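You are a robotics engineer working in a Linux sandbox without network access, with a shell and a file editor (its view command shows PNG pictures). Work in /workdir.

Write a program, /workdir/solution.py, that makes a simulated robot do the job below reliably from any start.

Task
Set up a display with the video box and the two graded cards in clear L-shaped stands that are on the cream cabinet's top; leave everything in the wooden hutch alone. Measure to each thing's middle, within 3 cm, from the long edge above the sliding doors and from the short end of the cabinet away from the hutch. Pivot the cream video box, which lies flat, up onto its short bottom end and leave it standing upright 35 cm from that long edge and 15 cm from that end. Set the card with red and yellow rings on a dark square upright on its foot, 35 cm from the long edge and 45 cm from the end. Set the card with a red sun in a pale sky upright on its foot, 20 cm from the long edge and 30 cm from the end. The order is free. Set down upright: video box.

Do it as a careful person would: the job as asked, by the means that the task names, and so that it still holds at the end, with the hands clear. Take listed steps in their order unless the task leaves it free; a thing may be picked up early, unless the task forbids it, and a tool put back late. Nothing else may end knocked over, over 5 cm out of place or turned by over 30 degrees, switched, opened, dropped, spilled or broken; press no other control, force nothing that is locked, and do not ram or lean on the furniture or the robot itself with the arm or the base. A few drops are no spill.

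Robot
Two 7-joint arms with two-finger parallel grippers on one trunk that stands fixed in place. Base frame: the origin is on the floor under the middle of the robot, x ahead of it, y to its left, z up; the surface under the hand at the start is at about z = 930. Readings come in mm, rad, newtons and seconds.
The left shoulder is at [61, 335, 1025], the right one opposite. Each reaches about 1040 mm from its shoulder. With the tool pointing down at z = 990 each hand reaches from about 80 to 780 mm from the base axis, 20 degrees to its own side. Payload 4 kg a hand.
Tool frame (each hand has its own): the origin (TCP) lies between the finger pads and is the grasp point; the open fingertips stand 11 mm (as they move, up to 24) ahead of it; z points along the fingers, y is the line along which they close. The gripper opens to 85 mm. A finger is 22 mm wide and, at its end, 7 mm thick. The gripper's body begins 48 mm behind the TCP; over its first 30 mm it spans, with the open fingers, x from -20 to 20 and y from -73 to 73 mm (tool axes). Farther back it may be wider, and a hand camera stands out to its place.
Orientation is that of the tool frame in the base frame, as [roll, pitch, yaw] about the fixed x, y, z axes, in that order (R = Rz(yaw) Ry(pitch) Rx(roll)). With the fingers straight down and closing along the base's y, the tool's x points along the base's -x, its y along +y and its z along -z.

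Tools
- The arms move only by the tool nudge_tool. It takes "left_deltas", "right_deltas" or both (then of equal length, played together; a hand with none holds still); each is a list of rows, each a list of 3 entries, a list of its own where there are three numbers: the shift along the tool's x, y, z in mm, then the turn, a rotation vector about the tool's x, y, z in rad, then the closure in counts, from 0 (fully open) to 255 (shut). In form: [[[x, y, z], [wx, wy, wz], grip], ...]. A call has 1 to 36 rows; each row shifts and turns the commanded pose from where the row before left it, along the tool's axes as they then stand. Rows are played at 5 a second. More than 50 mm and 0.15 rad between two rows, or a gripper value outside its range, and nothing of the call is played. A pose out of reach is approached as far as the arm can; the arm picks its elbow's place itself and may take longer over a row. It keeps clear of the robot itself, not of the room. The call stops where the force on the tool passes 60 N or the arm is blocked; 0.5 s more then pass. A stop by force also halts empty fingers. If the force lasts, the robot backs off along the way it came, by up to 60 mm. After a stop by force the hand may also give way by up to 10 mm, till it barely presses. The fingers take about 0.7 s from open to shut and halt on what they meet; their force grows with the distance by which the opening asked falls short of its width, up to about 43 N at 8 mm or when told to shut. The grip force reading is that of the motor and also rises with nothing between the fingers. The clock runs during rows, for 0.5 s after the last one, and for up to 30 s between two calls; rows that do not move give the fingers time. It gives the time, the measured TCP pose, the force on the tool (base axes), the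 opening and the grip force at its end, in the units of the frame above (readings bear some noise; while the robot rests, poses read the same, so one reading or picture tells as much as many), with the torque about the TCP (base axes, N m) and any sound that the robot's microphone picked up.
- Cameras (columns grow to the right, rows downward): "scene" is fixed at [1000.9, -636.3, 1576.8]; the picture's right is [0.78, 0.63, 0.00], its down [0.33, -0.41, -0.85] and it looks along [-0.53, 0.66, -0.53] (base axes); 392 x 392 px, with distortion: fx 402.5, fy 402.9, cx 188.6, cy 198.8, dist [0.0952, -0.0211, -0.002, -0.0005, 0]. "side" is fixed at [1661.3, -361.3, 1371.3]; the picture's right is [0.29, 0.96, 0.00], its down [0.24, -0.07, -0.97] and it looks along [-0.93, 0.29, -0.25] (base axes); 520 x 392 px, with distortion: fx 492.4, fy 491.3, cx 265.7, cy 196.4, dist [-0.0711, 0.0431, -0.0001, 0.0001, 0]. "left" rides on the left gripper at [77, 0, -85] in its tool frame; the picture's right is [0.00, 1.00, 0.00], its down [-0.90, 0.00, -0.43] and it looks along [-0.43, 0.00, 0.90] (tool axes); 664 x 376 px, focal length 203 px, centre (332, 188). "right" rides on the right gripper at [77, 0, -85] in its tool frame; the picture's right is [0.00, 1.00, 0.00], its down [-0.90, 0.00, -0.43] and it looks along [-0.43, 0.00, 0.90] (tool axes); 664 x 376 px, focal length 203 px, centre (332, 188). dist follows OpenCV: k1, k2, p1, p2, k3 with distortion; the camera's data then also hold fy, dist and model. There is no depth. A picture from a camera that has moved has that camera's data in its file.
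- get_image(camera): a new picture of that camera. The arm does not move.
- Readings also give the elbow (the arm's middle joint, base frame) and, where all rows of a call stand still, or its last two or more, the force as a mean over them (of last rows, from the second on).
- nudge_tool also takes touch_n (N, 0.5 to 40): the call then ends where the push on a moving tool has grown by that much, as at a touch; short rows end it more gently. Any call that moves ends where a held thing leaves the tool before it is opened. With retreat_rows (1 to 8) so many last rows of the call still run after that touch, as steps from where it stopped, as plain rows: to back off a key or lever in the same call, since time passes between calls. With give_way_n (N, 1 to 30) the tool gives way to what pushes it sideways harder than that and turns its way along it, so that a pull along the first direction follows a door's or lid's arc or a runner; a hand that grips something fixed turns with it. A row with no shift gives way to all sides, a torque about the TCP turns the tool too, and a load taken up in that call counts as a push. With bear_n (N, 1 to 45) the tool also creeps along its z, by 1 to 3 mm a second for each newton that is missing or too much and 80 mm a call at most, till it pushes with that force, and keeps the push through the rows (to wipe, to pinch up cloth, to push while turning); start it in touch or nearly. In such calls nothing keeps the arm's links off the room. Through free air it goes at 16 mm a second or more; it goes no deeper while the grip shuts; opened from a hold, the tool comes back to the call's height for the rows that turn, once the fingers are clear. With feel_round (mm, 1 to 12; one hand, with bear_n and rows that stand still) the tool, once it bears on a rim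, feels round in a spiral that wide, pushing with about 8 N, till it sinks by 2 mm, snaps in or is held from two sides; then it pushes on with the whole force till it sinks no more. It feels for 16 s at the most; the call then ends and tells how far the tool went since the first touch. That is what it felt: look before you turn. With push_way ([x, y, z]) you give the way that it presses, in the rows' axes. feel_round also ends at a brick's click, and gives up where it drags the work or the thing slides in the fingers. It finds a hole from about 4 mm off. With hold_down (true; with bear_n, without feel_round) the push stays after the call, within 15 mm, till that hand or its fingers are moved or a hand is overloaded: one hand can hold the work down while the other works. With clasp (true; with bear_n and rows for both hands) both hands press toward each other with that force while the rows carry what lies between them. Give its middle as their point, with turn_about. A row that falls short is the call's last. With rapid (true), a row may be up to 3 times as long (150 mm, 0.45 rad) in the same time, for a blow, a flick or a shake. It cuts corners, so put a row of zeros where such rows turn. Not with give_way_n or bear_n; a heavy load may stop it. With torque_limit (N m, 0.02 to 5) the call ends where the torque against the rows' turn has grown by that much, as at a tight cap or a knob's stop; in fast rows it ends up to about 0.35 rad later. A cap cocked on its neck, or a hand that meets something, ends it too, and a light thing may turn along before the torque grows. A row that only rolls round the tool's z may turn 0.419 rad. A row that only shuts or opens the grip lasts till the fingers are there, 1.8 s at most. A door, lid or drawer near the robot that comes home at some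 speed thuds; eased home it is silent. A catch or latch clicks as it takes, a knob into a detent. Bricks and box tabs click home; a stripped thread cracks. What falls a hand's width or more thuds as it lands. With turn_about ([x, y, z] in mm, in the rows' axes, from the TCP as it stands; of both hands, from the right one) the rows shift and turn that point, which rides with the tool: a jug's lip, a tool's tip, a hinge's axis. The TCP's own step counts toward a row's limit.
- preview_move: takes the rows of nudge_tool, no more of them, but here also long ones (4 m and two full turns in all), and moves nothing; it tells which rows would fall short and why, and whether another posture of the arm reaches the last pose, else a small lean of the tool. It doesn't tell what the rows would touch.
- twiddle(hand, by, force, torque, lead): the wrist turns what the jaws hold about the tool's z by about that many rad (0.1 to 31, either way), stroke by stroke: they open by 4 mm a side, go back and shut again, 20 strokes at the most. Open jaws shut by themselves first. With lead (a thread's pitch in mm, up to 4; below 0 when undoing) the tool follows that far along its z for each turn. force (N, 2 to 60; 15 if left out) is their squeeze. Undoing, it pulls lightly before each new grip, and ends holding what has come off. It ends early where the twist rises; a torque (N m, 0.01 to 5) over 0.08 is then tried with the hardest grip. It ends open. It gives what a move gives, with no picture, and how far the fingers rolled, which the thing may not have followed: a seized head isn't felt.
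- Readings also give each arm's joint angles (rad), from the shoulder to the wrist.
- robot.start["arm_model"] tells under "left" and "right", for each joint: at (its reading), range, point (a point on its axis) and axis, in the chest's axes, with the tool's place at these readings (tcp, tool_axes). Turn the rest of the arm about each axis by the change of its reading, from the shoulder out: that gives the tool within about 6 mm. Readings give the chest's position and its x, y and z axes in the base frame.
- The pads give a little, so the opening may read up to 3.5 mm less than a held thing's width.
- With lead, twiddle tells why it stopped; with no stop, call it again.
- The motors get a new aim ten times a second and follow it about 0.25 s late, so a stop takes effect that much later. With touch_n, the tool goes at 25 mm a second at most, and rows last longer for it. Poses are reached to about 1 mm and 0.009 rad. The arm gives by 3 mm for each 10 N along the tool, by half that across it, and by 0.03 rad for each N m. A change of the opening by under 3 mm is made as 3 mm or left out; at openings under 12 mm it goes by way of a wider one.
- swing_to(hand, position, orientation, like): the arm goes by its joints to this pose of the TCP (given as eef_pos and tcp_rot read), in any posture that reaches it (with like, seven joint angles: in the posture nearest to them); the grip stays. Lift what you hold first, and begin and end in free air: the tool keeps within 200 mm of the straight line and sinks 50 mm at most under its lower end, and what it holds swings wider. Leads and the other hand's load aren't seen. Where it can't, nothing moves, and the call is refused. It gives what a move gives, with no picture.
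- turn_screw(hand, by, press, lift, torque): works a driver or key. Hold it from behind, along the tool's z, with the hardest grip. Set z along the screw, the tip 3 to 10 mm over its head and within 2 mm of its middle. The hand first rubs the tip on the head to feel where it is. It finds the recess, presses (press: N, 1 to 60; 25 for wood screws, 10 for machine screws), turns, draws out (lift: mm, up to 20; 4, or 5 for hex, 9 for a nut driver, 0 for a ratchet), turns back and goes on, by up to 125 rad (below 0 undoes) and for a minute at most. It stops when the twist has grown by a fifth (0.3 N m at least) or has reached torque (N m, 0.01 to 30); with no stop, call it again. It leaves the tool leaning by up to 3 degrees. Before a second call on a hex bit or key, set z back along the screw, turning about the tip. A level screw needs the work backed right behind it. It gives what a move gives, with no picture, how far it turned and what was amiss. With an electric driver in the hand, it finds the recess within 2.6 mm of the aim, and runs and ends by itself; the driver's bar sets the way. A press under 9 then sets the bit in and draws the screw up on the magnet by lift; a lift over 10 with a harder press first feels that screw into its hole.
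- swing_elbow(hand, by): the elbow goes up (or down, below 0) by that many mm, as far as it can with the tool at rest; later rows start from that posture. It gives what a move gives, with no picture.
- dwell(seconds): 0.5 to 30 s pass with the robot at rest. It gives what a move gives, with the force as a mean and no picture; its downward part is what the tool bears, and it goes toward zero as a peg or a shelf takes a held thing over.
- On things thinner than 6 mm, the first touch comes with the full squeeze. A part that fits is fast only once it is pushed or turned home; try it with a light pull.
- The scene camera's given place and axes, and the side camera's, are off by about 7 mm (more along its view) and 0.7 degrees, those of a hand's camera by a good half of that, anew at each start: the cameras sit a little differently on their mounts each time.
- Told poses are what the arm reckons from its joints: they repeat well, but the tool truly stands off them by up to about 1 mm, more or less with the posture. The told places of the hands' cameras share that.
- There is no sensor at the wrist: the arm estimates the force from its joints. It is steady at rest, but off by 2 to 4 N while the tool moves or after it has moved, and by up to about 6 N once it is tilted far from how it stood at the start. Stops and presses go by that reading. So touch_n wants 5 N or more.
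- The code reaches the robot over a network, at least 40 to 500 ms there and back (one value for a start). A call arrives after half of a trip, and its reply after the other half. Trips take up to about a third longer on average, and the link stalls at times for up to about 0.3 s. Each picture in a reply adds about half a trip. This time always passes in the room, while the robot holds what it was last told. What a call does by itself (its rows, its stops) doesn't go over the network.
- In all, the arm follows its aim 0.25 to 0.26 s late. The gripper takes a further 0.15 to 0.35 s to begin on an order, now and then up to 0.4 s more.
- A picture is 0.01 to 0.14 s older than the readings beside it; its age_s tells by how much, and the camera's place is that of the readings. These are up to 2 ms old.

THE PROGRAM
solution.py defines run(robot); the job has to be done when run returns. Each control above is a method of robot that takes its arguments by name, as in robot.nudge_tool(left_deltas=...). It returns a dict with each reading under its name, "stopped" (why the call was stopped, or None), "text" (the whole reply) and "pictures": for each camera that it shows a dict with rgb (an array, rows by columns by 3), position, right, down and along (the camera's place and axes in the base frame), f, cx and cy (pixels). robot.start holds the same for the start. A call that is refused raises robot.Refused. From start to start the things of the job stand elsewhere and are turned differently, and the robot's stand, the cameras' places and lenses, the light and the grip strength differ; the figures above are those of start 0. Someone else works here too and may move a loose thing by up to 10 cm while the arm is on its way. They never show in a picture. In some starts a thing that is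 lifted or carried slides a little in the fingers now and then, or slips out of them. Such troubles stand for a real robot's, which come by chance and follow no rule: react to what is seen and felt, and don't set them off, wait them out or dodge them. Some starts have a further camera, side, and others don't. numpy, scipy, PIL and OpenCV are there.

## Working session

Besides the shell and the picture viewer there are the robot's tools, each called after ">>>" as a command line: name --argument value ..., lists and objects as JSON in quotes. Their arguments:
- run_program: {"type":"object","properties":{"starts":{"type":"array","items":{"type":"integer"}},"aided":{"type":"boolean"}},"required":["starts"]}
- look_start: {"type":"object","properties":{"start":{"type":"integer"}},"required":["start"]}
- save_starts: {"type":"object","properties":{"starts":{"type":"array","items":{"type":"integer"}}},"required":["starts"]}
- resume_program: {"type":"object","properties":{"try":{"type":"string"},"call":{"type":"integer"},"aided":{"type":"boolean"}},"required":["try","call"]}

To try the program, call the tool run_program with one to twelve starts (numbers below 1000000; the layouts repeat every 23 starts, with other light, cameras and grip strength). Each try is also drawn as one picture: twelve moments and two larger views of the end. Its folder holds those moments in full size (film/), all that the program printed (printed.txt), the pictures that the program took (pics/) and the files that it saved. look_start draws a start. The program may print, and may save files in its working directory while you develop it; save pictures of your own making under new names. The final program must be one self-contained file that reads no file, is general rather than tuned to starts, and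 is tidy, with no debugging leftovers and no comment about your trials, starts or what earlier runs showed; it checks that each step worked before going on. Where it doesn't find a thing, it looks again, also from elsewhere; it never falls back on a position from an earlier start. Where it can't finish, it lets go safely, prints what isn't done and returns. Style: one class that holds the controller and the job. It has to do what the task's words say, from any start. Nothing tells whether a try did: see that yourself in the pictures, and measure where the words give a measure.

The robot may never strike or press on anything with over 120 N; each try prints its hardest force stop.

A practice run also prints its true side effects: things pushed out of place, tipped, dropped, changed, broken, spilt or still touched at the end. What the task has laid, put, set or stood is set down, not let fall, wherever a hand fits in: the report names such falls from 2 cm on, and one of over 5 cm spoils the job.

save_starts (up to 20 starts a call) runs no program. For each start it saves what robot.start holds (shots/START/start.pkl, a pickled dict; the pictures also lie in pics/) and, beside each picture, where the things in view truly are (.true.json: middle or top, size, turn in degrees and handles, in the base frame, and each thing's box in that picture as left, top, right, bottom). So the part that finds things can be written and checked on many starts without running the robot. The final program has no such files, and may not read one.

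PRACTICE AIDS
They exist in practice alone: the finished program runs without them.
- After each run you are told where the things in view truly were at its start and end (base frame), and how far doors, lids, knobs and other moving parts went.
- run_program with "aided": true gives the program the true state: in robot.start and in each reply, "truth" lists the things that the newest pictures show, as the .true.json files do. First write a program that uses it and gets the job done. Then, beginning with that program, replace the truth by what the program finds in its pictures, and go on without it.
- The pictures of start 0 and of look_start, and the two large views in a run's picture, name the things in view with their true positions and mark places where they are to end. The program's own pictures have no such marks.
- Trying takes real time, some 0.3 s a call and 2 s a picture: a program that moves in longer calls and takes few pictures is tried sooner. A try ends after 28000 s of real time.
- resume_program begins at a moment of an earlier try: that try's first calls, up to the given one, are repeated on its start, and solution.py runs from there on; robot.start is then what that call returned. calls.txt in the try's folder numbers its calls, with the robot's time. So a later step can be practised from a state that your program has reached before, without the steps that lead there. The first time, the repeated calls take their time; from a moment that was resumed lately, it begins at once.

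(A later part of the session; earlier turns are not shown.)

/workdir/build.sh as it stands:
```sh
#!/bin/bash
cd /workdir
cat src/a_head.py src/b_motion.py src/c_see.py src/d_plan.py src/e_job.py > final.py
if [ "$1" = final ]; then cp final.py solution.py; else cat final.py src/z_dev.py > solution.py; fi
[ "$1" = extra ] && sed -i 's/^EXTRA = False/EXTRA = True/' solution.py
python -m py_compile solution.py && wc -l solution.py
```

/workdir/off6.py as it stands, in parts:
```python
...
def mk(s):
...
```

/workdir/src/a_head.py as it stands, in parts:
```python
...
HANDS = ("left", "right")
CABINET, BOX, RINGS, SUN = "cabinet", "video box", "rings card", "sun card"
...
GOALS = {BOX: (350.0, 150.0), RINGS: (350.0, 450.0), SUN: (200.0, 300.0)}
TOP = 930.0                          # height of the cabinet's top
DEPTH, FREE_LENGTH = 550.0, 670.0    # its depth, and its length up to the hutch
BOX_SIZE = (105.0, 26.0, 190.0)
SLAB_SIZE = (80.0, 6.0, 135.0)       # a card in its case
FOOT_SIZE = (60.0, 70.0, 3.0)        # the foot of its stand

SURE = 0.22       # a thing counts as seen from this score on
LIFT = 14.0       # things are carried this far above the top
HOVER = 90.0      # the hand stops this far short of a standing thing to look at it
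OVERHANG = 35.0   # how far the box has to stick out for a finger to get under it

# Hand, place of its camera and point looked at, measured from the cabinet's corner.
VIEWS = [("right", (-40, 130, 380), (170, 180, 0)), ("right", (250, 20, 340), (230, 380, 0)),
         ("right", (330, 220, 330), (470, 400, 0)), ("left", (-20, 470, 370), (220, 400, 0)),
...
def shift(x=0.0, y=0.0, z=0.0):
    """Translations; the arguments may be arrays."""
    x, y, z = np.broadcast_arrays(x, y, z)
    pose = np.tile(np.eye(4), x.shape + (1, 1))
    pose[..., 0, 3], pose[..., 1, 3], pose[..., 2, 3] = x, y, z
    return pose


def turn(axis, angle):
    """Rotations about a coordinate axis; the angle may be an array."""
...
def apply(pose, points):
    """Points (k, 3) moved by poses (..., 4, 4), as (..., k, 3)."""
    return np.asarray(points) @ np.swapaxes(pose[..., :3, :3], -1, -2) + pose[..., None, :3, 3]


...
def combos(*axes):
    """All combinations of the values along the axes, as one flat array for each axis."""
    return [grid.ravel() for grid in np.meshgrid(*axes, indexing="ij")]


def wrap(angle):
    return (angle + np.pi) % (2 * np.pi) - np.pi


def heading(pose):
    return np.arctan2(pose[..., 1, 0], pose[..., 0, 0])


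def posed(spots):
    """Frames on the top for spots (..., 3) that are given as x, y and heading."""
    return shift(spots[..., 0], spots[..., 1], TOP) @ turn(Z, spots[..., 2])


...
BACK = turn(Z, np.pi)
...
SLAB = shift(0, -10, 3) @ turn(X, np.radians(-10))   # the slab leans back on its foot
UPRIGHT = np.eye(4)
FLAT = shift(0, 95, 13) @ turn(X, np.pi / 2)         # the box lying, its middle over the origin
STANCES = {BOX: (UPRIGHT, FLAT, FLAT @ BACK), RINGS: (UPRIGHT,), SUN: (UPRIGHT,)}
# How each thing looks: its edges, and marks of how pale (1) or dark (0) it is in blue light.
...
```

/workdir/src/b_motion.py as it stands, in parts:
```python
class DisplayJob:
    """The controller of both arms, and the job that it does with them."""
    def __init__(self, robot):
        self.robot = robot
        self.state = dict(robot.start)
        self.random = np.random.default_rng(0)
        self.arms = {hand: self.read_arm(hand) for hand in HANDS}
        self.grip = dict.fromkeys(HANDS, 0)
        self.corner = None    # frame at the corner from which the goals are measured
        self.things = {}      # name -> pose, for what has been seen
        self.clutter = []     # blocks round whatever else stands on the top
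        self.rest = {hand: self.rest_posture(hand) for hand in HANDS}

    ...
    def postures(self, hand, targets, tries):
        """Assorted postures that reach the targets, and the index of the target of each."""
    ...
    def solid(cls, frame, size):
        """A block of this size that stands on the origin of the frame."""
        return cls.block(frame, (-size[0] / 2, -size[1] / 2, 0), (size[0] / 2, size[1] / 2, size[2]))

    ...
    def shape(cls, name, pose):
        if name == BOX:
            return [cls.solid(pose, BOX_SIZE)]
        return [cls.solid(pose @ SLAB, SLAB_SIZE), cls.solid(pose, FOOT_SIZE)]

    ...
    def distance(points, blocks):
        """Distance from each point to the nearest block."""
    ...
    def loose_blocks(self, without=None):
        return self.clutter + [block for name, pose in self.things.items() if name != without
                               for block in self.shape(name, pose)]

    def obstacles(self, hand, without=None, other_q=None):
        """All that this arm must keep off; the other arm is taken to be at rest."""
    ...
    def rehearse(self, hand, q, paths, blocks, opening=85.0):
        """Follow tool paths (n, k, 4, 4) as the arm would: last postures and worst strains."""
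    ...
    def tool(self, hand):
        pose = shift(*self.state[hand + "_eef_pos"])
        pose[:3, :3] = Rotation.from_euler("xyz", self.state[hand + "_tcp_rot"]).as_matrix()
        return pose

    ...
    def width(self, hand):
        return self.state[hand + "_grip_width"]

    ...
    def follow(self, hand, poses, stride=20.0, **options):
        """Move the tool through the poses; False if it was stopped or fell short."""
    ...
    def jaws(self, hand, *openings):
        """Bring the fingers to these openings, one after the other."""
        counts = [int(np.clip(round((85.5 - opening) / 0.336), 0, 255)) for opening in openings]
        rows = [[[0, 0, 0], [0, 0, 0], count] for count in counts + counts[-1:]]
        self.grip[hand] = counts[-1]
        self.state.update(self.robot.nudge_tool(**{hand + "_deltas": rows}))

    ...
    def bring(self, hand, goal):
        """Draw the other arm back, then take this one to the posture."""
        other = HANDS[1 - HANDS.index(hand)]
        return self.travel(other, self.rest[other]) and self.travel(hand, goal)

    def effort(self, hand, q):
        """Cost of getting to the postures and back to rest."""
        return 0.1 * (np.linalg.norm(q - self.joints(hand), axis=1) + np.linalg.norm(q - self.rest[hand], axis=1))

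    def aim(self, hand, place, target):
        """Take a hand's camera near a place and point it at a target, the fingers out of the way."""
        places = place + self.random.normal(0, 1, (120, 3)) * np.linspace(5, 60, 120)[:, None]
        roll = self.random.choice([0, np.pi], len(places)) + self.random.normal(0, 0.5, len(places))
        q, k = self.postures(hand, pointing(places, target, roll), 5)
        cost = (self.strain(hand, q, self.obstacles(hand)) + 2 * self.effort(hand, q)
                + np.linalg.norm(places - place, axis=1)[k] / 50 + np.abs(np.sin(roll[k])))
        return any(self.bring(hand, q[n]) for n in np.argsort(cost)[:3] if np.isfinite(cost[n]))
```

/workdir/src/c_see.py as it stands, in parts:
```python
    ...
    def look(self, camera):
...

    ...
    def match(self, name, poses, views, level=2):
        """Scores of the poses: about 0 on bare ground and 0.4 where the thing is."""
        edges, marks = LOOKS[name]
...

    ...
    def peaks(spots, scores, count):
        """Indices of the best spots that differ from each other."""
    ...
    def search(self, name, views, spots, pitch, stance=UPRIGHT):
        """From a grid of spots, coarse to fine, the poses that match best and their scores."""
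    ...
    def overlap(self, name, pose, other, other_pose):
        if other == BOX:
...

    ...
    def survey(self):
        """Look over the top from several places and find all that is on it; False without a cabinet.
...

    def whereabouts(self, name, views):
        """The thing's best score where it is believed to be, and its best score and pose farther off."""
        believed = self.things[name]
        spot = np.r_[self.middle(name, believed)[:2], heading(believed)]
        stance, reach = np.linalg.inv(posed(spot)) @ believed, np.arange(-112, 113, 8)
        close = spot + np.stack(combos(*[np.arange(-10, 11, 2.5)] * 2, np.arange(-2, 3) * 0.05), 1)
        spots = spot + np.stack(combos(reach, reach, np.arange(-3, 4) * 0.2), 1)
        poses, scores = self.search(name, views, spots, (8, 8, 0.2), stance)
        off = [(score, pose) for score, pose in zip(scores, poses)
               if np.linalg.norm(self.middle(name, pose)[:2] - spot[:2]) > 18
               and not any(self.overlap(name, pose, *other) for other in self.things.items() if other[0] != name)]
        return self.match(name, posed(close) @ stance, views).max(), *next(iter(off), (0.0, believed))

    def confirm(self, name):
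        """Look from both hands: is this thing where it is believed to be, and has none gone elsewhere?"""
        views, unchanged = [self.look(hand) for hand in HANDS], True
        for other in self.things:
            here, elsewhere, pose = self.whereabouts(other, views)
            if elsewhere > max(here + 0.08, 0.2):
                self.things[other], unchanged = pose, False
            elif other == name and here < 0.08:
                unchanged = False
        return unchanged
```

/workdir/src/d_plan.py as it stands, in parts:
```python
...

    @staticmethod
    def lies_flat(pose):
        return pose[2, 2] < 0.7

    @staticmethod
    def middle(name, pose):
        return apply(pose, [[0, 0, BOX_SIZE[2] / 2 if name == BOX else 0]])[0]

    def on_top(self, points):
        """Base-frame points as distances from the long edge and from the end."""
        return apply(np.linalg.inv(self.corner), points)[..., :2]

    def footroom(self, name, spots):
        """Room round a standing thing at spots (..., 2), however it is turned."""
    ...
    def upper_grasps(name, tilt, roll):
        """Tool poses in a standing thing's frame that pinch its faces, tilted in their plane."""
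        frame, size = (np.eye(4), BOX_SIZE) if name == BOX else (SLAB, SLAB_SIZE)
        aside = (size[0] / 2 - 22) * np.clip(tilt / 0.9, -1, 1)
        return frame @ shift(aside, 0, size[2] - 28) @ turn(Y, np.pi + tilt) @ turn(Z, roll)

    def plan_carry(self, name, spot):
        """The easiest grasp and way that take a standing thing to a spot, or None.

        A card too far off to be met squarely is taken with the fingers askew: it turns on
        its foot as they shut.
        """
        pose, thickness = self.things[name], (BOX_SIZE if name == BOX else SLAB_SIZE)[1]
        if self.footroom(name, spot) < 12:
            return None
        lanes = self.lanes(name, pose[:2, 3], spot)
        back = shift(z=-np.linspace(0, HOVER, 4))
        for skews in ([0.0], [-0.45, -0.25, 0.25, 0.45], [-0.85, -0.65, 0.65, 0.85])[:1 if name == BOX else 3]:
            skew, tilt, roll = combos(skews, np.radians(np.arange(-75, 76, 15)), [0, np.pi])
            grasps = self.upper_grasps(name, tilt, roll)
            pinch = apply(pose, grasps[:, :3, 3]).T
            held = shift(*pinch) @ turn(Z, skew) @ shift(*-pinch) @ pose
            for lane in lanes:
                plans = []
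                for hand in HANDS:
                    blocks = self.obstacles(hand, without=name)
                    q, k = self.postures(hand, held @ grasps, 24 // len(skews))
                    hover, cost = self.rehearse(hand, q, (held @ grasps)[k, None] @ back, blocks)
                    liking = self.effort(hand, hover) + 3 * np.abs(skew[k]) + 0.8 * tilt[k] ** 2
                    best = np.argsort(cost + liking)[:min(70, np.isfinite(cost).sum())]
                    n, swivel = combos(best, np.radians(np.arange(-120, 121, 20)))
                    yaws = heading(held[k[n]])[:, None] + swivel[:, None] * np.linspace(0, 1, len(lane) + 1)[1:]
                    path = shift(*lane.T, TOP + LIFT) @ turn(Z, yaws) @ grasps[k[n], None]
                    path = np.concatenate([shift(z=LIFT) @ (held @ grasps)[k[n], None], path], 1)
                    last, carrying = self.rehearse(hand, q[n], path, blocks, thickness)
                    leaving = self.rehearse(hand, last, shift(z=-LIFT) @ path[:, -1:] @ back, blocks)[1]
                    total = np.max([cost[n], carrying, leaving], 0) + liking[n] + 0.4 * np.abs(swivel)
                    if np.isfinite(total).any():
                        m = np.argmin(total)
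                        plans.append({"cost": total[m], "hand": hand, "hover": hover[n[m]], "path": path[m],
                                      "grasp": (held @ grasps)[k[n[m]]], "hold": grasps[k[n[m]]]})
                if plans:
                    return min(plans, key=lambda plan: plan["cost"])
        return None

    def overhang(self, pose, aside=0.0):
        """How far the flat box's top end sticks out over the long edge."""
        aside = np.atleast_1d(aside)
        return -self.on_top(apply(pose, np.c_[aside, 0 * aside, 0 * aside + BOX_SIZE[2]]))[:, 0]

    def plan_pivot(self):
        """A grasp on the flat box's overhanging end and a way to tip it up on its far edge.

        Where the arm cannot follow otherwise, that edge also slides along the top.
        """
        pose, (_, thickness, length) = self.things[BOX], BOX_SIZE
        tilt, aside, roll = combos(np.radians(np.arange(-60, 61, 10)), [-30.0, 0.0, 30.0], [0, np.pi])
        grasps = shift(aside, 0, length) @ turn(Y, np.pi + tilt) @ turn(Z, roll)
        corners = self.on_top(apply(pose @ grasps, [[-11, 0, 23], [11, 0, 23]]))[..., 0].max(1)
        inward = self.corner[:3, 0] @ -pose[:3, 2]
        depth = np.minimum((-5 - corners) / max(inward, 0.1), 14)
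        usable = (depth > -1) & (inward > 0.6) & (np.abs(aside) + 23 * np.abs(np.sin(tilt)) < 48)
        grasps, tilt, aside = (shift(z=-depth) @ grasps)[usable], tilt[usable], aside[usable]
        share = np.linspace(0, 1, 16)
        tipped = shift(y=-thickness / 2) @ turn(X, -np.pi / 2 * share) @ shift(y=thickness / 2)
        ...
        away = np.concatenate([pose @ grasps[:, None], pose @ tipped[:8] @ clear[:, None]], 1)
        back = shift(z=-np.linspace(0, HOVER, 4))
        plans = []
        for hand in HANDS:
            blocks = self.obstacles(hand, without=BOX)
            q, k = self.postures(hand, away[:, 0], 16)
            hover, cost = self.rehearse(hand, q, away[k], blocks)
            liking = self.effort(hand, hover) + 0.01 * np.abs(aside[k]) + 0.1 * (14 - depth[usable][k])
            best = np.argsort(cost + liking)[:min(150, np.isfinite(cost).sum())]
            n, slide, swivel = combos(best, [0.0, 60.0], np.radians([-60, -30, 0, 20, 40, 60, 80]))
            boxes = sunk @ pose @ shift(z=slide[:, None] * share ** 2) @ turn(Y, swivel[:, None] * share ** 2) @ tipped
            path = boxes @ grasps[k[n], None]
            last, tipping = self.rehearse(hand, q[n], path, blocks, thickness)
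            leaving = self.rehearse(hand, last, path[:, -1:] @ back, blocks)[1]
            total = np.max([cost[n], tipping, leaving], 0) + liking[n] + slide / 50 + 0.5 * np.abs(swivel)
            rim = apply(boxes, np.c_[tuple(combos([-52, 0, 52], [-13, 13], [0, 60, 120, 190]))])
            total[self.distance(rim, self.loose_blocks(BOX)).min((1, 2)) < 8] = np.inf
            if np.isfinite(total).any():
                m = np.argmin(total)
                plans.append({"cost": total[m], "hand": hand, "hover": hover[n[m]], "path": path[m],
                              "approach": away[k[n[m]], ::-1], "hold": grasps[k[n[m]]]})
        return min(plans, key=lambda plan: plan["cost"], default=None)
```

```bash
cd /workdir && python - <<'EOF'
s=open('src/c_see.py').read()
i=s.index('    def whereabouts')
s=s[:i]+'''    def whereabouts(self, name, views):
        """The thing's best score where it is believed to be, and its best score and pose farther off."""
        believed = self.things[name]
        spot = np.r_[self.middle(name, believed)[:2], heading(believed)]
        stance, reach = np.linalg.inv(posed(spot)) @ believed, np.arange(-112, 113, 8)
        close = spot + np.stack(combos(*[np.arange(-10, 11, 2.5)] * 2, np.arange(-2, 3) * 0.05), 1)
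        here = self.match(name, posed(close) @ stance, views).max()
        checked = np.array([spot[:2]] + self.checked[name])
        spots = spot + np.stack(combos(reach, reach, np.arange(-3, 4) * 0.2), 1)
        for pose, score in zip(*self.search(name, views, spots, (8, 8, 0.2), stance)):
            if (np.linalg.norm(checked - self.middle(name, pose)[:2], axis=1).min() > 20
                    and not any(self.overlap(name, pose, *other) for other in self.things.items() if other[0] != name)):
                return here, score, pose
        return here, 0.0, believed

    def confirm(self, name):
        """Look from both hands: is this thing where it is believed to be, and has none gone elsewhere?"""
        views, unchanged = [self.look(hand) for hand in HANDS], True
        for other in self.things:
            here, elsewhere, pose = self.whereabouts(other, views)
            if elsewhere > max(here + 0.1, 0.18):
                self.clutter = self.clutter + self.shape(other, pose)   # kept off until the next survey
                self.checked[other].append(self.middle(other, pose)[:2])
                unchanged = False
            elif other == name and here < 0.09:
                unchanged = False
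        return unchanged
'''
open('src/c_see.py','w').write(s)
b=open('src/b_motion.py').read()
b=b.replace('''        self.rest = {''','''        self.checked = {name: [] for name in GOALS}   # places that have already raised a doubt
        self.rest = {''')
open('src/b_motion.py','w').write(b)
a=open('src/a_head.py').read()
a=a.replace("OVERHANG = 35.0   # how far the box has to stick out for a finger to get under it","OVERHANG = 42.0   # how far the box should stick out for a finger to get under it")
open('src/a_head.py','w').write(a)

d=open('src/d_plan.py').read()
d=d.replace('''                        plans.append({"cost": total[m], "hand": hand, "hover": hover[n[m]], "path": path[m],
                                      "grasp": (held @ grasps)[k[n[m]]], "hold": grasps[k[n[m]]]})
''','''                        plans.append({"do": self.carry, "name": name, "cost": total[m], "hand": hand,
                                      "hover": hover[n[m]], "approach": (held @ grasps)[k[n[m]]] @ back[::-1],
                                      "path": path[m], "hold": grasps[k[n[m]]]})
''')
i=d.index('    def overhang('); k=d.index('    def plan_pivot')
d=d[:i]+'''    def sweeps_clear(self, boxes):
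        """Which ways (..., k, 4, 4) of the box keep it off the other things."""
        rim = apply(boxes, np.c_[tuple(combos([-52, 0, 52], [-13, 13], [0, 60, 120, 190]))])
        return self.distance(rim, self.loose_blocks(BOX)).min((-2, -1)) > 8

'''+d[k:]
d=d.replace('''        pose, (_, thickness, length) = self.things[BOX], BOX_SIZE
''','''        flip = UPRIGHT if self.things[BOX][2, 1] > 0 else BACK
        pose, (_, thickness, length) = self.things[BOX] @ flip, BOX_SIZE
''')
i=d.index("            rim = apply(boxes, np.c_[tuple(combos([-52, 0, 52], [-13, 13], [0, 60, 120, 190]))])\n            total")
d=d[:i]+'''            total[~self.sweeps_clear(boxes)] = np.inf
            if np.isfinite(total).any():
                m = np.argmin(total)
                plans.append({"do": self.pivot, "name": BOX, "cost": total[m], "hand": hand,
                              "hover": hover[n[m]], "approach": away[k[n[m]], ::-1],
                              "path": path[m], "hold": flip @ grasps[k[n[m]]]})
        return min(plans, key=lambda plan: plan["cost"], default=None)

    def plan_push(self):
        """A way for two fingertips to push the flat box lengthwise till its top end overhangs."""
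        pose, length = self.things[BOX], BOX_SIZE[2]
        inward = self.corner[:3, 0] @ -pose[:3, 2]
        travel = (OVERHANG + self.on_top(apply(pose, [[0, 0, length]]))[0, 0]) / max(inward, 0.1)
        end, onward = (0, 1) if travel > 0 else (length, -1)
        moves = shift(*np.outer(pose[:3, 2], np.linspace(-20 * onward, travel, 8)))
        if inward < 0.6 or abs(travel) < 8 or not self.sweeps_clear(moves[2:] @ pose):
            return None
        lean, roll = combos([-0.3, 0.0, 0.3], [0, np.pi])
        contact = posed(np.r_[apply(pose, [[0, 0, end - 12 * onward]])[0, :2], heading(pose)])
        tools = contact @ shift(z=9) @ turn(X, lean) @ turn(Z, roll + np.pi / 2) @ turn(Y, np.pi) @ shift(z=-20)
        raised = shift(z=np.linspace(HOVER, 0, 4))
        ways = np.concatenate([raised @ moves[0] @ tools[:, None], moves[1:] @ tools[:, None],
                               raised[::-1] @ shift(*-12 * onward * pose[:3, 2]) @ moves[-1] @ tools[:, None]], 1)
        plans = []
        for hand in HANDS:
            q, k = self.postures(hand, ways[:, 0], 24)
            cost = self.rehearse(hand, q, ways[k], self.obstacles(hand, without=BOX), 50)[1]
            cost += self.effort(hand, q) + np.abs(lean[k])
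            if np.isfinite(cost).any():
                m = np.argmin(cost)
                plans.append({"do": self.push, "name": BOX, "cost": cost[m], "hand": hand, "hover": q[m],
                              "approach": ways[k[m], :4], "path": ways[k[m], 4:-4], "leave": ways[k[m], -4:],
                              "result": moves[-1] @ pose})
        return min(plans, key=lambda plan: plan["cost"], default=None)
'''
open('src/d_plan.py','w').write(d)
EOF
cat > src/e_job.py <<'EOF'

    # ---------------------------------------------------------------- handling

    def holds(self, hand, name):
        thickness = (BOX_SIZE if name == BOX else SLAB_SIZE)[1]
        return thickness - 4.5 < self.width(hand) < thickness + 5 and self.state[hand + "_finger_force"] > 8

    def approach(self, plan, opening=85):
        """Bring the open fingers up to a thing, looking again on the way; back off if in doubt."""
        hand, name, poses = plan["hand"], plan["name"], plan["approach"]
        if not (self.bring(hand, plan["hover"]) and self.confirm(name)):
            return False
        self.jaws(hand, opening)
        if (self.follow(hand, poses[:-1], 15) and self.confirm(name)
                and self.follow(hand, poses[-1:], 6, touch_n=12) and self.confirm(name)):
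            return True
        self.retreat(hand, poses)
        return False

    def retreat(self, hand, poses):
        """Open the fingers and go back along the poses from the nearest of them."""
        self.jaws(hand, 85)
        nearest = np.argmin(np.linalg.norm(poses[:, :3, 3] - self.tool(hand)[:3, 3], axis=1))
        self.follow(hand, poses[nearest::-1], 15)

    def take(self, plan):
        """Shut the fingers in stages, so that the thing lines up between them; back off if it is missed."""
        hand, name = plan["hand"], plan["name"]
        self.jaws(hand, *([45, 32, 17] if name == BOX else [45, 28, 18, 0]))
        if self.holds(hand, name):
            return True
        self.retreat(hand, plan["approach"])
        return False

    def set_down(self, hand, height):
        """Lower the tool to this height, or until it has twice felt the top bear what it holds."""
        stops = [np.inf]
        for _ in range(4):
            pose = self.tool(hand)
            pose[2, 3] = min(height, pose[2, 3])
            if self.follow(hand, [pose], 2.5, touch_n=10) or stops[-1] - self.tool(hand)[2, 3] < 2:
                return
            stops.append(self.tool(hand)[2, 3])

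    def let_go(self, plan):
        """Ease the grip so that the thing settles between the fingers, then open and back away."""
        hand = plan["hand"]
        pose = self.tool(hand) @ np.linalg.inv(plan["hold"])
        self.things[plan["name"]] = posed(np.r_[pose[:2, 3], heading(pose)])
        self.jaws(hand, *np.minimum(self.width(hand) + np.array([7, 15, 85]), 85))
        return self.follow(hand, [self.tool(hand) @ shift(z=-HOVER)], 15)

    def carry(self, plan):
        """Move a standing thing as planned; True once it is seen standing where it was put."""
        hand, name = plan["hand"], plan["name"]
        if not (self.approach(plan) and self.take(plan)):
            return False
        done = self.follow(hand, plan["path"], 10) and self.holds(hand, name)
        if self.holds(hand, name):
            self.set_down(hand, plan["approach"][-1][2, 3] - 2)
        return self.let_go(plan) and done and self.confirm(name)

    def pivot(self, plan):
        """Tip the flat box up on its bottom edge; True once it is seen standing."""
        hand, path = plan["hand"], plan["path"]
        if not (self.approach(plan) and self.take(plan)):
            return False
        done = self.follow(hand, path, 12) and self.holds(hand, BOX)
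        if done:
            self.set_down(hand, path[-1][2, 3] - 15)
        return self.let_go(plan) and done and self.confirm(BOX)

    def push(self, plan):
        """Push the flat box as planned, and survey the top anew."""
        hand = plan["hand"]
        if not self.approach(plan, opening=50):
            return False
        done = self.follow(hand, plan["path"], 6, touch_n=15)
        self.follow(hand, self.tool(hand) @ np.linalg.inv(plan["path"][-1]) @ plan["leave"], 15)
        self.jaws(hand, 85)
        return done and self.survey()

    # ---------------------------------------------------------------- the job

    def goal(self, name):
        return apply(self.corner, [[*GOALS[name], 0]])[0, :2]

    def placed(self, name):
        pose = self.things.get(name)
        return (pose is not None and not self.lies_flat(pose)
                and np.linalg.norm(pose[:2, 3] - self.goal(name)) < 18)

    def missing(self):
        return [name for name in GOALS if not self.placed(name)]

    def spare_spots(self, name):
        """Roomy places to put a thing for the time being, away from where the others belong."""
        across, along = combos(np.arange(70, DEPTH - 100, 40), np.arange(70, FREE_LENGTH - 130, 40))
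        spots = apply(self.corner, np.c_[across, along, 0 * along])[:, :2]
        taken = np.array([self.goal(other) for other in GOALS if other != name] + [self.things[name][:2, 3]])
        spots = spots[(self.footroom(name, spots) > 50) & (np.linalg.norm(spots[:, None] - taken, axis=2).min(1) > 110)]
        detour = np.linalg.norm(spots - taken[-1], axis=1) + np.linalg.norm(spots - self.goal(name), axis=1)
        return spots[self.peaks(np.c_[spots / 7, 0 * detour], -detour, 4)]

    def plan_move(self, name):
        """The next move that takes a thing toward its goal, or None."""
        if self.lies_flat(self.things[name]):
            return self.plan_pivot() or self.plan_push()
        return self.plan_carry(name, self.goal(name))

    def plan_move_if(self, name, other, pose):
        """The move that could be planned for a thing if another stood at this pose."""
        things, self.things = self.things, {**self.things, other: pose}
        plan, self.things = self.plan_move(name), things
        return plan

    def plan_room(self, name):
        """A move that lets a thing get to its goal: another is put aside, or it is itself put down anew."""
        for other in sorted(self.things, key=lambda other: other == name):
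            if self.lies_flat(self.things[other]) or not (other == name or self.plan_move_if(name, other, shift(z=-TOP))):
                continue
            for spot in self.spare_spots(other):
                plan = self.plan_carry(other, spot)
                if plan and self.plan_move_if(name, other, shift(z=-LIFT) @ plan["path"][-1] @ np.linalg.inv(plan["hold"])):
                    return plan
        return None

    def step(self):
        """Do the next move that can be planned, far things first; False if there is none or it went wrong."""
        names = sorted((name for name in self.missing() if name in self.things),
                       key=lambda name: (name != BOX, -self.things[name][0, 3]))
        for name in names:
            plan = self.plan_move(name)
            if plan:
                return plan["do"](plan)
        for name in names:
            plan = self.plan_room(name)
            if plan:
                plan = plan["do"](plan) and self.plan_move(name)
                return bool(plan) and plan["do"](plan)
        return False

    def work(self):
        """Survey and work by turns, until a survey shows everything in its place."""
        for _ in range(8):
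            if not self.survey() or not self.missing():
                break
            for _ in range(8):
                if not self.missing() or not self.step():
                    break
        for hand in HANDS:
            self.travel(hand, self.rest[hand])
        for name in self.missing():
            print("Not done: the", name, "does not stand in its place.")


def run(robot):
    DisplayJob(robot).work()
EOF
./build.sh
cat > off7.py <<'EOF'
# offline: whole job with perfect execution on displaced layouts
from off6 import *
import sys
TR={1:(500,652),2:(500,751),3:(500,747),4:(500,651),5:(500,706),6:(500,723),7:(500,486),8:(500,670),9:(500,420),10:(430,580),11:(500,643),12:(500,743),13:(397,580),14:(500,523),15:(500,613),16:(421,580),17:(500,727),18:(500,741)}
def trial(s,seed):
    j=mk(s); rng=np.random.default_rng(seed*100+s); out=[]
    if s in TR: j.clutter=[j.solid(j.corner@shift(TR[s][0]+5,TR[s][1]+12),(65,85,85))]
    for h in HANDS: j.state[h+'_joint angles']=j.rest[h]
    what=''
    while seed:
        n=[BOX,RINGS,SUN][seed%3]; a=rng.uniform(0,6.28); m=rng.uniform(50,100); old=j.things[n]
        c=shift(*j.middle(n,old)); new=shift(m*np.cos(a),m*np.sin(a))@c@turn(Z,rng.normal(0,.05))@np.linalg.inv(c)@old
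        p=j.on_top(j.middle(n,new)[None])[0]
        ok=30<p[0]<520 and p[1]<600 and (j.sweeps_clear(new[None]) if n==BOX else j.footroom(n,new[:2,3])>5)
        if ok: j.things[n]=new; what=f'{n[:4]}->{p.round()}'; break
    def do(plan):
        n=plan['name']
        if not j.bring(plan['hand'],plan['hover']): out.append('NOWAY'); return False
        if 'result' in plan: j.things[n]=plan['result']; out.append(f"push{plan['hand'][0]}{plan['cost']:.1f}"); return True
        p=plan['path'][-1]@np.linalg.inv(plan['hold']); held=plan['approach'][-1]@np.linalg.inv(plan['hold'])
        sk=abs(np.degrees(wrap(heading(held)-heading(j.things[n]))))
        flat=j.lies_flat(j.things[n]); j.things[n]=posed(np.r_[p[:2,3],heading(p)])
        out.append(f"{'piv' if flat else n[:3]}{plan['hand'][0]}{plan['cost']:.1f}"+(f'/sk{sk:.0f}' if sk>1 else '')+('' if flat or j.placed(n) else '(aside)'))
        j.state[plan['hand']+'_joint angles']=j.rest[plan['hand']]
        return True
    j.carry=j.pivot=j.push=do; t=time.time(); fails=0
    for _ in range(12):
        if not j.missing() or fails>1: break
        if not j.step(): fails+=1; out.append('-')
    print(s,seed,j.corner[:2,3].astype(int),what,' '.join(out),'FAIL' if j.missing() else '',f'{time.time()-t:.0f}s',flush=True)
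if __name__=='__main__':
    part=int(sys.argv[1])
    for seed in map(int,sys.argv[2:]):
        for s in range(part,23,2): trial(s,seed)
EOF
export OMP_NUM_THREADS=1 OPENBLAS_NUM_THREADS=1; (python off7.py 0 0 3 2 > o0.txt 2>&1 & python off7.py 1 0 3 2 > o1.txt 2>&1; wait); cat o0.txt o1.txt | sort -k2,2n -k1,1n
```

```text
1108 solution.py
0 0 [ 300 -350]  pivr3.3 vidr0.5 sunr0.6 rinl0.4  5s
1 0 [ 350 -300]  pivr2.5 vidr0.5 sunr1.4 rinl0.5  4s
2 0 [ 300 -350]  pivr3.3 vidr0.5 sunr0.7 rinr1.0  5s
3 0 [ 300 -300]  pivr3.7 vidr0.5 sunl4.5/sk49 rinl0.5  5s
4 0 [ 300 -350]  pivr3.3 vidr0.5 sunr0.9 rinl0.5  5s
5 0 [ 350 -350]  pivr2.4 vidr0.7 sunr0.9 rinr1.0  5s
6 0 [ 400 -250]  pivr2.1 vidr0.7 rinr2.9 - - FAIL 27s
7 0 [ 300 -350]  pivr3.3 vidr0.5 rinr1.1 sunl0.8  3s
8 0 [ 350 -300]  pivr2.5 vidr0.5 sunr1.3 rinl0.6  4s
9 0 [ 400 -300]  pivr2.1 vidr0.6 sunl2.4 rinl0.7  5s
10 0 [ 350 -300]  pivr2.5 vidr0.5 sunl5.8/sk26 rinl0.6  4s
11 0 [ 300 -350]  pivr3.3 vidr0.5 sunl0.5 rinl0.4  4s
12 0 [ 300 -300]  pivr3.7 vidr0.5 sunl0.9 rinl0.5  4s
13 0 [ 350 -300]  pivr2.5 vidr0.5 sunr1.9 rinl0.4  5s
14 0 [ 350 -350]  pivr2.4 vidr0.7 sunr1.7 rinl0.5  5s
15 0 [ 400 -250]  pivr2.1 vidr0.7 sunl1.7 rinl0.4  5s
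16 0 [ 350 -350]  pivr2.4 vidr0.7 rinl0.5 sunl2.4/sk14  5s
17 0 [ 300 -300]  pivr3.7 vidr0.5 sunr0.9 rinl0.3  4s
18 0 [ 350 -350]  pivr2.4 vidr0.7 sunl1.1 rinl0.4  4s
19 0 [ 300 -300]  pivr3.7 vidr0.5 sunl0.8 rinl0.7  3s
20 0 [ 300 -300]  pivr3.7 vidr0.5 sunr1.2 rinl0.6  4s
21 0 [ 300 -300]  pivr3.7 vidr0.5 rinl0.3 sunl1.7  4s
22 0 [ 300 -350]  pivr3.3 vidr0.5 sunl0.5 rinl0.7  4s
0 2 [ 300 -350] sun ->[389. 240.] pivr3.3 sunr0.9 vidr0.5 rinl0.4  4s
1 2 [ 350 -300] sun ->[439. 321.] pivr2.5 vidr0.5 sunr2.5/sk26 rinl0.4  4s
2 2 [ 300 -350] sun ->[430. 370.] pivr3.3 vidr0.5 sunl0.8 rinr1.0  4s
3 2 [ 300 -300] sun ->[482. 459.] pivr3.7 vidr0.5 sunl3.0/sk26 rinl0.4  4s
4 2 [ 300 -350] sun ->[424. 398.] pivr3.3 vidr0.5 sunl0.6 rinl0.5  4s
5 2 [ 350 -350] sun ->[504. 389.] pivr2.4 vidr0.7 sunr0.9 rinr1.0  5s
6 2 [ 400 -250] sun ->[501. 462.] pivr2.1 vidr0.7 rinr2.9 - - FAIL 31s
7 2 [ 300 -350] sun ->[433. 418.] pivr3.3 vidr0.5 sunl1.7 rinr0.9  3s
8 2 [ 350 -300] sun ->[403. 261.] pivr2.5 vidr0.5 sunr2.0 rinl0.5  4s
9 2 [ 400 -300] sun ->[408. 363.] pivr2.1 vidr0.6 rinl0.7 sunl2.2  6s
10 2 [ 350 -300] sun ->[401. 249.] pivr2.5 vidr0.5 sunl4.9 rinl0.6  3s
11 2 [ 300 -350] sun ->[251. 367.] pivr3.3 vidr0.5 sunl0.4 rinl0.4  5s
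12 2 [ 300 -300] sun ->[355. 277.] pivr3.7 vidr0.5 sunr0.7 rinl0.5  3s
13 2 [ 350 -300] sun ->[421. 231.] pivr2.5 sunr3.3 vidr0.5 rinl0.5  5s
14 2 [ 350 -350] sun ->[504. 388.] pivr2.4 vidr0.7 sunr1.8/sk14 rinl0.5  4s
15 2 [ 400 -250] sun ->[518. 468.] pivr2.1 vidr0.7 sunl1.2 rinl0.4  5s
16 2 [ 350 -350] sun ->[402. 222.] pivr2.4 rinl0.5 sunl1.2 vidr0.7  3s
17 2 [ 300 -300] sun ->[449. 326.] pivr3.7 vidr0.5 sunr0.6 rinl0.3  4s
18 2 [ 350 -350] sun ->[446. 283.] pivr2.4 vidr0.7 sunl1.1 rinl0.5  3s
19 2 [ 300 -300] sun ->[273. 215.] pivr3.7 sunl0.8 vidr0.5 rinl0.7  3s
20 2 [ 300 -300] sun ->[450. 273.] pivr3.7 vidr0.5 sunr2.5/sk26 rinl0.6  3s
21 2 [ 300 -300] sun ->[360. 327.] pivr3.7 vidr0.5 rinl0.3 sunl0.8  3s
22 2 [ 300 -350] sun ->[260. 370.] pivr3.3 vidr0.5 sunl0.4 rinl0.7  3s
0 3 [ 300 -350] vide->[ 59. 268.] pivr4.0 vidr0.4 sunr0.6 rinl0.4  4s
1 3 [ 350 -300] vide->[144. 138.] pushr0.4 pivr2.6 vidr0.7 sunr2.1 rinl0.4  4s
2 3 [ 300 -350] vide->[65. 95.] pivl2.4 vidr0.8 sunr0.7 rinr1.0  3s
3 3 [ 300 -300] vide->[ 76. 249.] pushr0.3 pivr3.7 vidr0.5 sunl4.5/sk49 rinl0.5  5s
4 3 [ 300 -350] vide->[ 88. 222.] pushr0.4 pivr3.6 vidr0.6 sunl0.8 rinl0.5  3s
5 3 [ 350 -350] vide->[41. 97.] pivl0.7 vidr1.1 sunr0.9 rinr1.0  4s
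6 3 [ 400 -250] vide->[121. 203.] pushr0.7 pivr1.9 vidr0.7 rinr2.9 - - FAIL 26s
7 3 [ 300 -350] vide->[110. 145.] pushr0.5 pivl2.3 vidr0.8 sunl1.1 rinr0.9  3s
8 3 [ 350 -300] vide->[127. 122.] pushr0.5 pivr1.8 vidr0.7 sunr1.3 rinl0.5  4s
9 3 [ 400 -300] vide->[ 66. 233.] pivr3.1 vidr0.5 sunl2.4 rinl0.7  4s
10 3 [ 350 -300] vide->[ 34. 123.] pivr1.8 vidr0.7 sunl5.3/sk26 rinl0.6  4s
11 3 [ 300 -350] vide->[106. 243.] pushr0.4 pivr3.4 vidr0.4 sunl0.5 rinl0.4  5s
12 3 [ 300 -300] vide->[137. 190.] pushr0.5 pivr3.5 vidr0.5 sunl0.9 rinl0.5  5s
13 3 [ 350 -300] vide->[126. 232.] pushr0.4 pivr2.3 vidr0.6 sunr1.9 rinl0.5  5s
14 3 [ 350 -350] vide->[136. 140.] pushr0.5 pivl0.9 vidr0.9 sunr1.7 rinl0.5  5s
15 3 [ 400 -250] vide->[81. 88.] pushr0.4 pivl1.3 vidl1.1 sunl1.6 rinl0.4  5s
16 3 [ 350 -350] vide->[113. 179.] pushr0.4 pivr1.8 vidr0.7 rinl0.5 sunl1.8/sk14  5s
17 3 [ 300 -300] vide->[115. 156.] pushr0.5 pivr3.8 vidr0.6 sunr0.9 rinl0.3  4s
18 3 [ 350 -350] vide->[145. 157.] pushr0.5 pivl2.0 vidr0.8 sunl1.1 rinl0.4  5s
19 3 [ 300 -300] vide->[ 82. 271.] pushr0.4 pivr3.4 vidr0.5 sunl0.8 rinl0.7  3s
20 3 [ 300 -300] vide->[ 93. 102.] pushr0.5 pivl2.6 vidr0.8 sunr3.6 rinl0.6  4s
21 3 [ 300 -300] vide->[ 48. 103.] pivr3.0 vidr0.6 rinl0.3 sunl1.9  3s
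22 3 [ 300 -350] vide->[ 33. 249.] pivr3.7 vidr0.4 sunl0.5 rinl0.8  4s
```

```bash
cd /workdir && python - <<'EOF'
d=open('src/d_plan.py').read()
d=d.replace('''        for skews in ([0.0], [-0.45, -0.25, 0.25, 0.45], [-0.85, -0.65, 0.65, 0.85])[:1 if name == BOX else 3]:
''','''        for skews in SKEWS[:1] if name == BOX else SKEWS:
''')
open('src/d_plan.py','w').write(d)
a=open('src/a_head.py').read()
a=a.replace('''
# Hand, place of its camera''','''# How far the fingers may stand askew to a card, from the best liked to the least.
SKEWS = [(0.0,), (-0.45, -0.25, 0.25, 0.45), (-0.85, -0.65, 0.65, 0.85), (-1.0, 1.0), (-1.15, 1.15)]

# Hand, place of its camera''')
open('src/a_head.py','w').write(a)
EOF
./build.sh; cat > off8.py <<'EOF'
from off7 import *
part=int(sys.argv[1])
for s,seeds in ((6,[0,2,5,8,11,14,17,20,23,26,29,32]),(3,[2,5,8,11,14,17]),(10,[5,8,11,14,17,20]),(15,[5,8,11,14]),(9,[5,8,11,14]),(16,[5,8,11,14])):
    for seed in seeds[part::2]: trial(s,seed)
EOF
export OMP_NUM_THREADS=1 OPENBLAS_NUM_THREADS=1; (python off8.py 0 > o0.txt 2>&1 & python off8.py 1 > o1.txt 2>&1; wait); cat o0.txt o1.txt | sort -k1,1n -k2,2n
```

```text
1110 solution.py
3 2 [ 300 -300] sun ->[482. 459.] pivr3.7 vidr0.5 sunl3.0/sk26 rinl0.4  4s
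3 5 [ 300 -300] sun ->[416. 558.] pivr3.7 vidr0.5 sunr5.4/sk57 rinl0.5  4s
3 8 [ 300 -300] sun ->[397. 504.] pivr3.7 vidr0.5 sunl5.0/sk26 rinl0.5  4s
3 11 [ 300 -300] sun ->[404. 511.] pivr3.7 vidr0.5 sunl4.0/sk49 rinl0.6  5s
3 14 [ 300 -300] sun ->[425. 561.] pivr3.7 vidr0.5 sunl6.0/sk57 rinl0.5  5s
3 17 [ 300 -300] sun ->[474. 587.] pivr3.7 vidr0.5 sunl7.5/sk57 rinl0.7  6s
6 0 [ 400 -250]  pivr2.1 vidr0.7 sunl5.0/sk66 rinr2.1/sk14  8s
6 2 [ 400 -250] sun ->[501. 462.] pivr2.1 vidr0.7 sunl6.3/sk57 rinl4.8/sk26  7s
6 5 [ 400 -250] sun ->[434. 581.] pivr2.1 vidr0.7 sunl5.3/sk57 rinr2.1/sk14  7s
6 8 [ 400 -250] sun ->[399. 531.] pivr2.1 vidr0.7 sunl4.8/sk57 rinr2.1/sk14  7s
6 11 [ 400 -250] sun ->[476. 422.] pivr2.1 vidr0.7 sunl6.3/sk49 rinl6.4/sk14  6s
6 14 [ 400 -250] sun ->[509. 591.] pivr2.1 vidr0.7 sunl5.9/sk66 rinr2.6/sk26  8s
6 17 [ 400 -250] sun ->[425. 471.] pivr2.1 vidr0.7 sunr5.7/sk57 rinr3.0/sk26  7s
6 20 [ 400 -250] sun ->[510. 459.] pivr2.1 vidr0.7 sunl6.4/sk66 rinl5.0/sk26  6s
6 23 [ 400 -250] sun ->[513. 496.] pivr2.1 vidr0.7 sunl5.8/sk66 rinr2.5/sk14  7s
6 26 [ 400 -250] sun ->[411. 489.] pivr2.1 vidr0.7 sunl4.7/sk57 rinr2.1/sk14  5s
6 29 [ 400 -250] sun ->[439. 573.] pivr2.1 vidr0.7 sunl5.8/sk57 rinr2.4/sk14  7s
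6 32 [ 400 -250] sun ->[517. 564.] pivr2.1 vidr0.7 sunl5.9/sk66 rinr2.6/sk26  6s
9 5 [ 400 -300] sun ->[362. 211.] pivr2.1 sunl1.1 vidr0.5 rinl0.7  6s
9 8 [ 400 -300] sun ->[398. 200.] pivr2.1 sunl1.2 vidr0.6 rinl0.7  5s
9 11 [ 400 -300] sun ->[426. 232.] pivr2.1 vidr0.6 sunl1.9 rinl0.7  5s
9 14 [ 400 -300] sun ->[341. 251.] pivr2.1 sunl1.1 vidr0.5 rinl0.7  5s
10 5 [ 350 -300] sun ->[351. 300.] pivr2.5 vidr0.5 sunl2.5/sk26 rinl0.7  4s
10 8 [ 350 -300] sun ->[363. 370.] pivr2.5 vidr0.5 sunl3.0/sk26 rinl0.6  5s
10 11 [ 350 -300] sun ->[338. 338.] pivr2.5 vidr0.5 sunl2.9/sk26 rinl0.6  4s
10 14 [ 350 -300] sun ->[466. 411.] pivr2.5 vidr0.5 sunr6.8/sk49 rinl0.6  5s
10 17 [ 350 -300] sun ->[374. 285.] pivr2.5 vidr0.5 sunl2.9 rinl0.6  4s
10 20 [ 350 -300] sun ->[419. 411.] pivr2.5 vidr0.5 sunr3.7/sk49 rinl0.6  4s
15 5 [ 400 -250] sun ->[488. 474.] pivr2.1 vidr0.7 sunl1.2 rinl0.4  6s
15 8 [ 400 -250] sun ->[455. 444.] pivr2.1 vidr0.7 sunl0.9 rinl0.4  6s
15 11 [ 400 -250] sun ->[468. 437.] pivr2.1 vidr0.7 sunl0.8 rinl0.4  6s
15 14 [ 400 -250] sun ->[468. 460.] pivr2.1 vidr0.7 sunl1.0 rinl0.4  6s
16 5 [ 350 -350] sun ->[390. 296.] pivr2.4 vidr0.7 rinl0.5 sunl0.8  3s
16 8 [ 350 -350] sun ->[452. 196.] pivr2.4 vidr0.7 rinl0.5 sunl2.8  3s
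16 11 [ 350 -350] sun ->[454. 177.] pivr2.4 vidr0.7 rinl0.5 sunl2.8  3s
16 14 [ 350 -350] sun ->[412. 243.] pivr2.4 rinl0.5 sunl1.2 vidr0.7  3s
```

```bash
cd /workdir && python - <<'EOF'
d=open('src/d_plan.py').read()
i=d.index('    def plan_carry'); k=d.index('    def sweeps_clear')
d=d[:i]+'''    def plan_lane(self, hand, name, lane, skews):
        """The easiest grasp with which a hand takes a standing thing along a lane, or None."""
        pose, blocks = self.things[name], self.obstacles(hand, without=name)
        skew, tilt, roll = combos(skews, np.radians(np.arange(-75, 76, 15)), [0, np.pi])
        holds = self.upper_grasps(name, tilt, roll)
        pinch = apply(pose, holds[:, :3, 3]).T
        turned = shift(*pinch) @ turn(Z, skew) @ shift(*-pinch) @ pose
        grasps = turned @ holds
        q, k = self.postures(hand, grasps, 24 // len(skews))
        hover, cost = self.rehearse(hand, q, grasps[k, None] @ BACKING, blocks)
        liking = self.effort(hand, hover) + 3 * np.abs(skew[k]) + 0.8 * tilt[k] ** 2
        n, swivel = combos(self.cheapest(cost + liking, 70), np.radians(np.arange(-120, 121, 20)))
        yaws = heading(turned[k[n]])[:, None] + swivel[:, None] * np.linspace(0, 1, len(lane) + 1)[1:]
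        path = shift(*lane.T, TOP) @ turn(Z, yaws) @ holds[k[n], None]
        path = shift(z=LIFT) @ np.concatenate([grasps[k[n], None], path], 1)
        last, carrying = self.rehearse(hand, q[n], path, blocks, SIZES[name][1])
        leaving = self.rehearse(hand, last, shift(z=-LIFT) @ path[:, -1:] @ BACKING, blocks)[1]
        total = np.max([cost[n], carrying, leaving], 0) + liking[n] + 0.4 * np.abs(swivel)
        for m in self.cheapest(total, 1):
            return {"do": self.carry, "name": name, "cost": total[m], "hand": hand, "hover": hover[n[m]],
                    "approach": grasps[k[n[m]]] @ BACKING[::-1], "path": path[m], "hold": holds[k[n[m]]]}
        return None

    def plan_carry(self, name, spot):
        """The easiest grasp and way that take a standing thing to a spot, or None.

        A card too far off to be met squarely is taken with the fingers askew: it turns on
        its foot as they shut.
        """
        if self.footroom(name, spot) < 12:
            return None
        lanes, best = self.lanes(name, self.things[name][:2, 3], spot), None
        for skews in SKEWS[:1] if name == BOX else SKEWS:
            for lane in lanes:
                best = self.easiest([best] + [self.plan_lane(hand, name, lane, skews) for hand in HANDS])
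                if best and best["cost"] < 2.5 + 3 * max(skews):
                    return best
        return best

'''+d[k:]
d=d.replace('''    def on_top(self''','''    @staticmethod
    def cheapest(costs, count):
        """Indices of the lowest finite costs."""
        return np.argsort(costs)[:min(count, np.isfinite(costs).sum())]

    @staticmethod
    def easiest(plans):
        return min(filter(None, plans), key=lambda plan: plan["cost"], default=None)

    def on_top(self''')
d=d.replace('''        frame, size = (np.eye(4), BOX_SIZE) if name == BOX else (SLAB, SLAB_SIZE)
        aside = (size[0] / 2 - 22) * np.clip(tilt / 0.9, -1, 1)
        return frame @ shift(aside, 0, size[2] - 28) @ turn(Y, np.pi + tilt) @ turn(Z, roll)
''','''        frame, (width, _, height) = UPRIGHT if name == BOX else SLAB, SIZES[name]
        aside = (width / 2 - 22) * np.clip(tilt / 0.9, -1, 1)
        return frame @ shift(aside, 0, height - 28) @ turn(Y, np.pi + tilt) @ turn(Z, roll)
''')
d=d.replace('''        back = shift(z=-np.linspace(0, HOVER, 4))
        plans = []''','''        plans = []''')
d=d.replace('''            best = np.argsort(cost + liking)[:min(150, np.isfinite(cost).sum())]
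            n, slide, swivel = combos(best, [0.0, 60.0], np.radians([-60, -30, 0, 20, 40, 60, 80]))
''','''            n, slide, swivel = combos(self.cheapest(cost + liking, 150), [0.0, 60.0],
                                      np.radians([-60, -30, 0, 20, 40, 60, 80]))
''')
d=d.replace("path[:, -1:] @ back, blocks","path[:, -1:] @ BACKING, blocks")
d=d.replace('''            if np.isfinite(total).any():
                m = np.argmin(total)
''','''            for m in self.cheapest(total, 1):
''').replace('''            if np.isfinite(cost).any():
                m = np.argmin(cost)
''','''            for m in self.cheapest(cost, 1):
''').replace('''        return min(plans, key=lambda plan: plan["cost"], default=None)
''','''        return self.easiest(plans)
''')
open('src/d_plan.py','w').write(d)
a=open('src/a_head.py').read()
a=a.replace('''FOOT_SIZE = (60.0, 70.0, 3.0)        # the foot of its stand
''','''FOOT_SIZE = (60.0, 70.0, 3.0)        # the foot of its stand
SIZES = {BOX: BOX_SIZE, RINGS: SLAB_SIZE, SUN: SLAB_SIZE}
''')
a=a.replace('''STANCES = ''','''BACKING = shift(z=[0, -45, -70, -HOVER])             # the tool's way back from a grasp
STANCES = ''')
open('src/a_head.py','w').write(a)
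e=open('src/e_job.py').read()
e=e.replace("        thickness = (BOX_SIZE if name == BOX else SLAB_SIZE)[1]\n","        thickness = SIZES[name][1]\n")
open('src/e_job.py','w').write(e)
b=open('src/b_motion.py').read()
b=b.replace("for n in np.argsort(cost)[:3] if np.isfinite(cost[n]))","for n in self.cheapest(cost, 3))")
open('src/b_motion.py','w').write(b)
EOF
./build.sh; export OMP_NUM_THREADS=1 OPENBLAS_NUM_THREADS=1; (python off7.py 0 0 > o0.txt 2>&1 & python off7.py 1 0 > o1.txt 2>&1; wait); cat o0.txt o1.txt | sort -k1,1n -k2,2n | grep -E "sk|FAIL|Error|NOWAY|aside|sun.[2-9]"
```

```text
1117 solution.py
3 0 [ 300 -300]  pivr3.7 vidr0.5 sunl4.9/sk49 rinl0.5  5s
6 0 [ 400 -250]  pivr2.1 vidr0.7 sunl5.0/sk66 rinr2.1/sk14  7s
9 0 [ 400 -300]  pivr2.1 vidr0.6 sunl2.4 rinl0.7  3s
10 0 [ 350 -300]  pivr2.5 vidr0.5 sunl3.4/sk49 rinl0.7  4s
16 0 [ 350 -350]  pivr2.4 vidr0.7 rinl0.5 sunl2.4/sk14  5s
```

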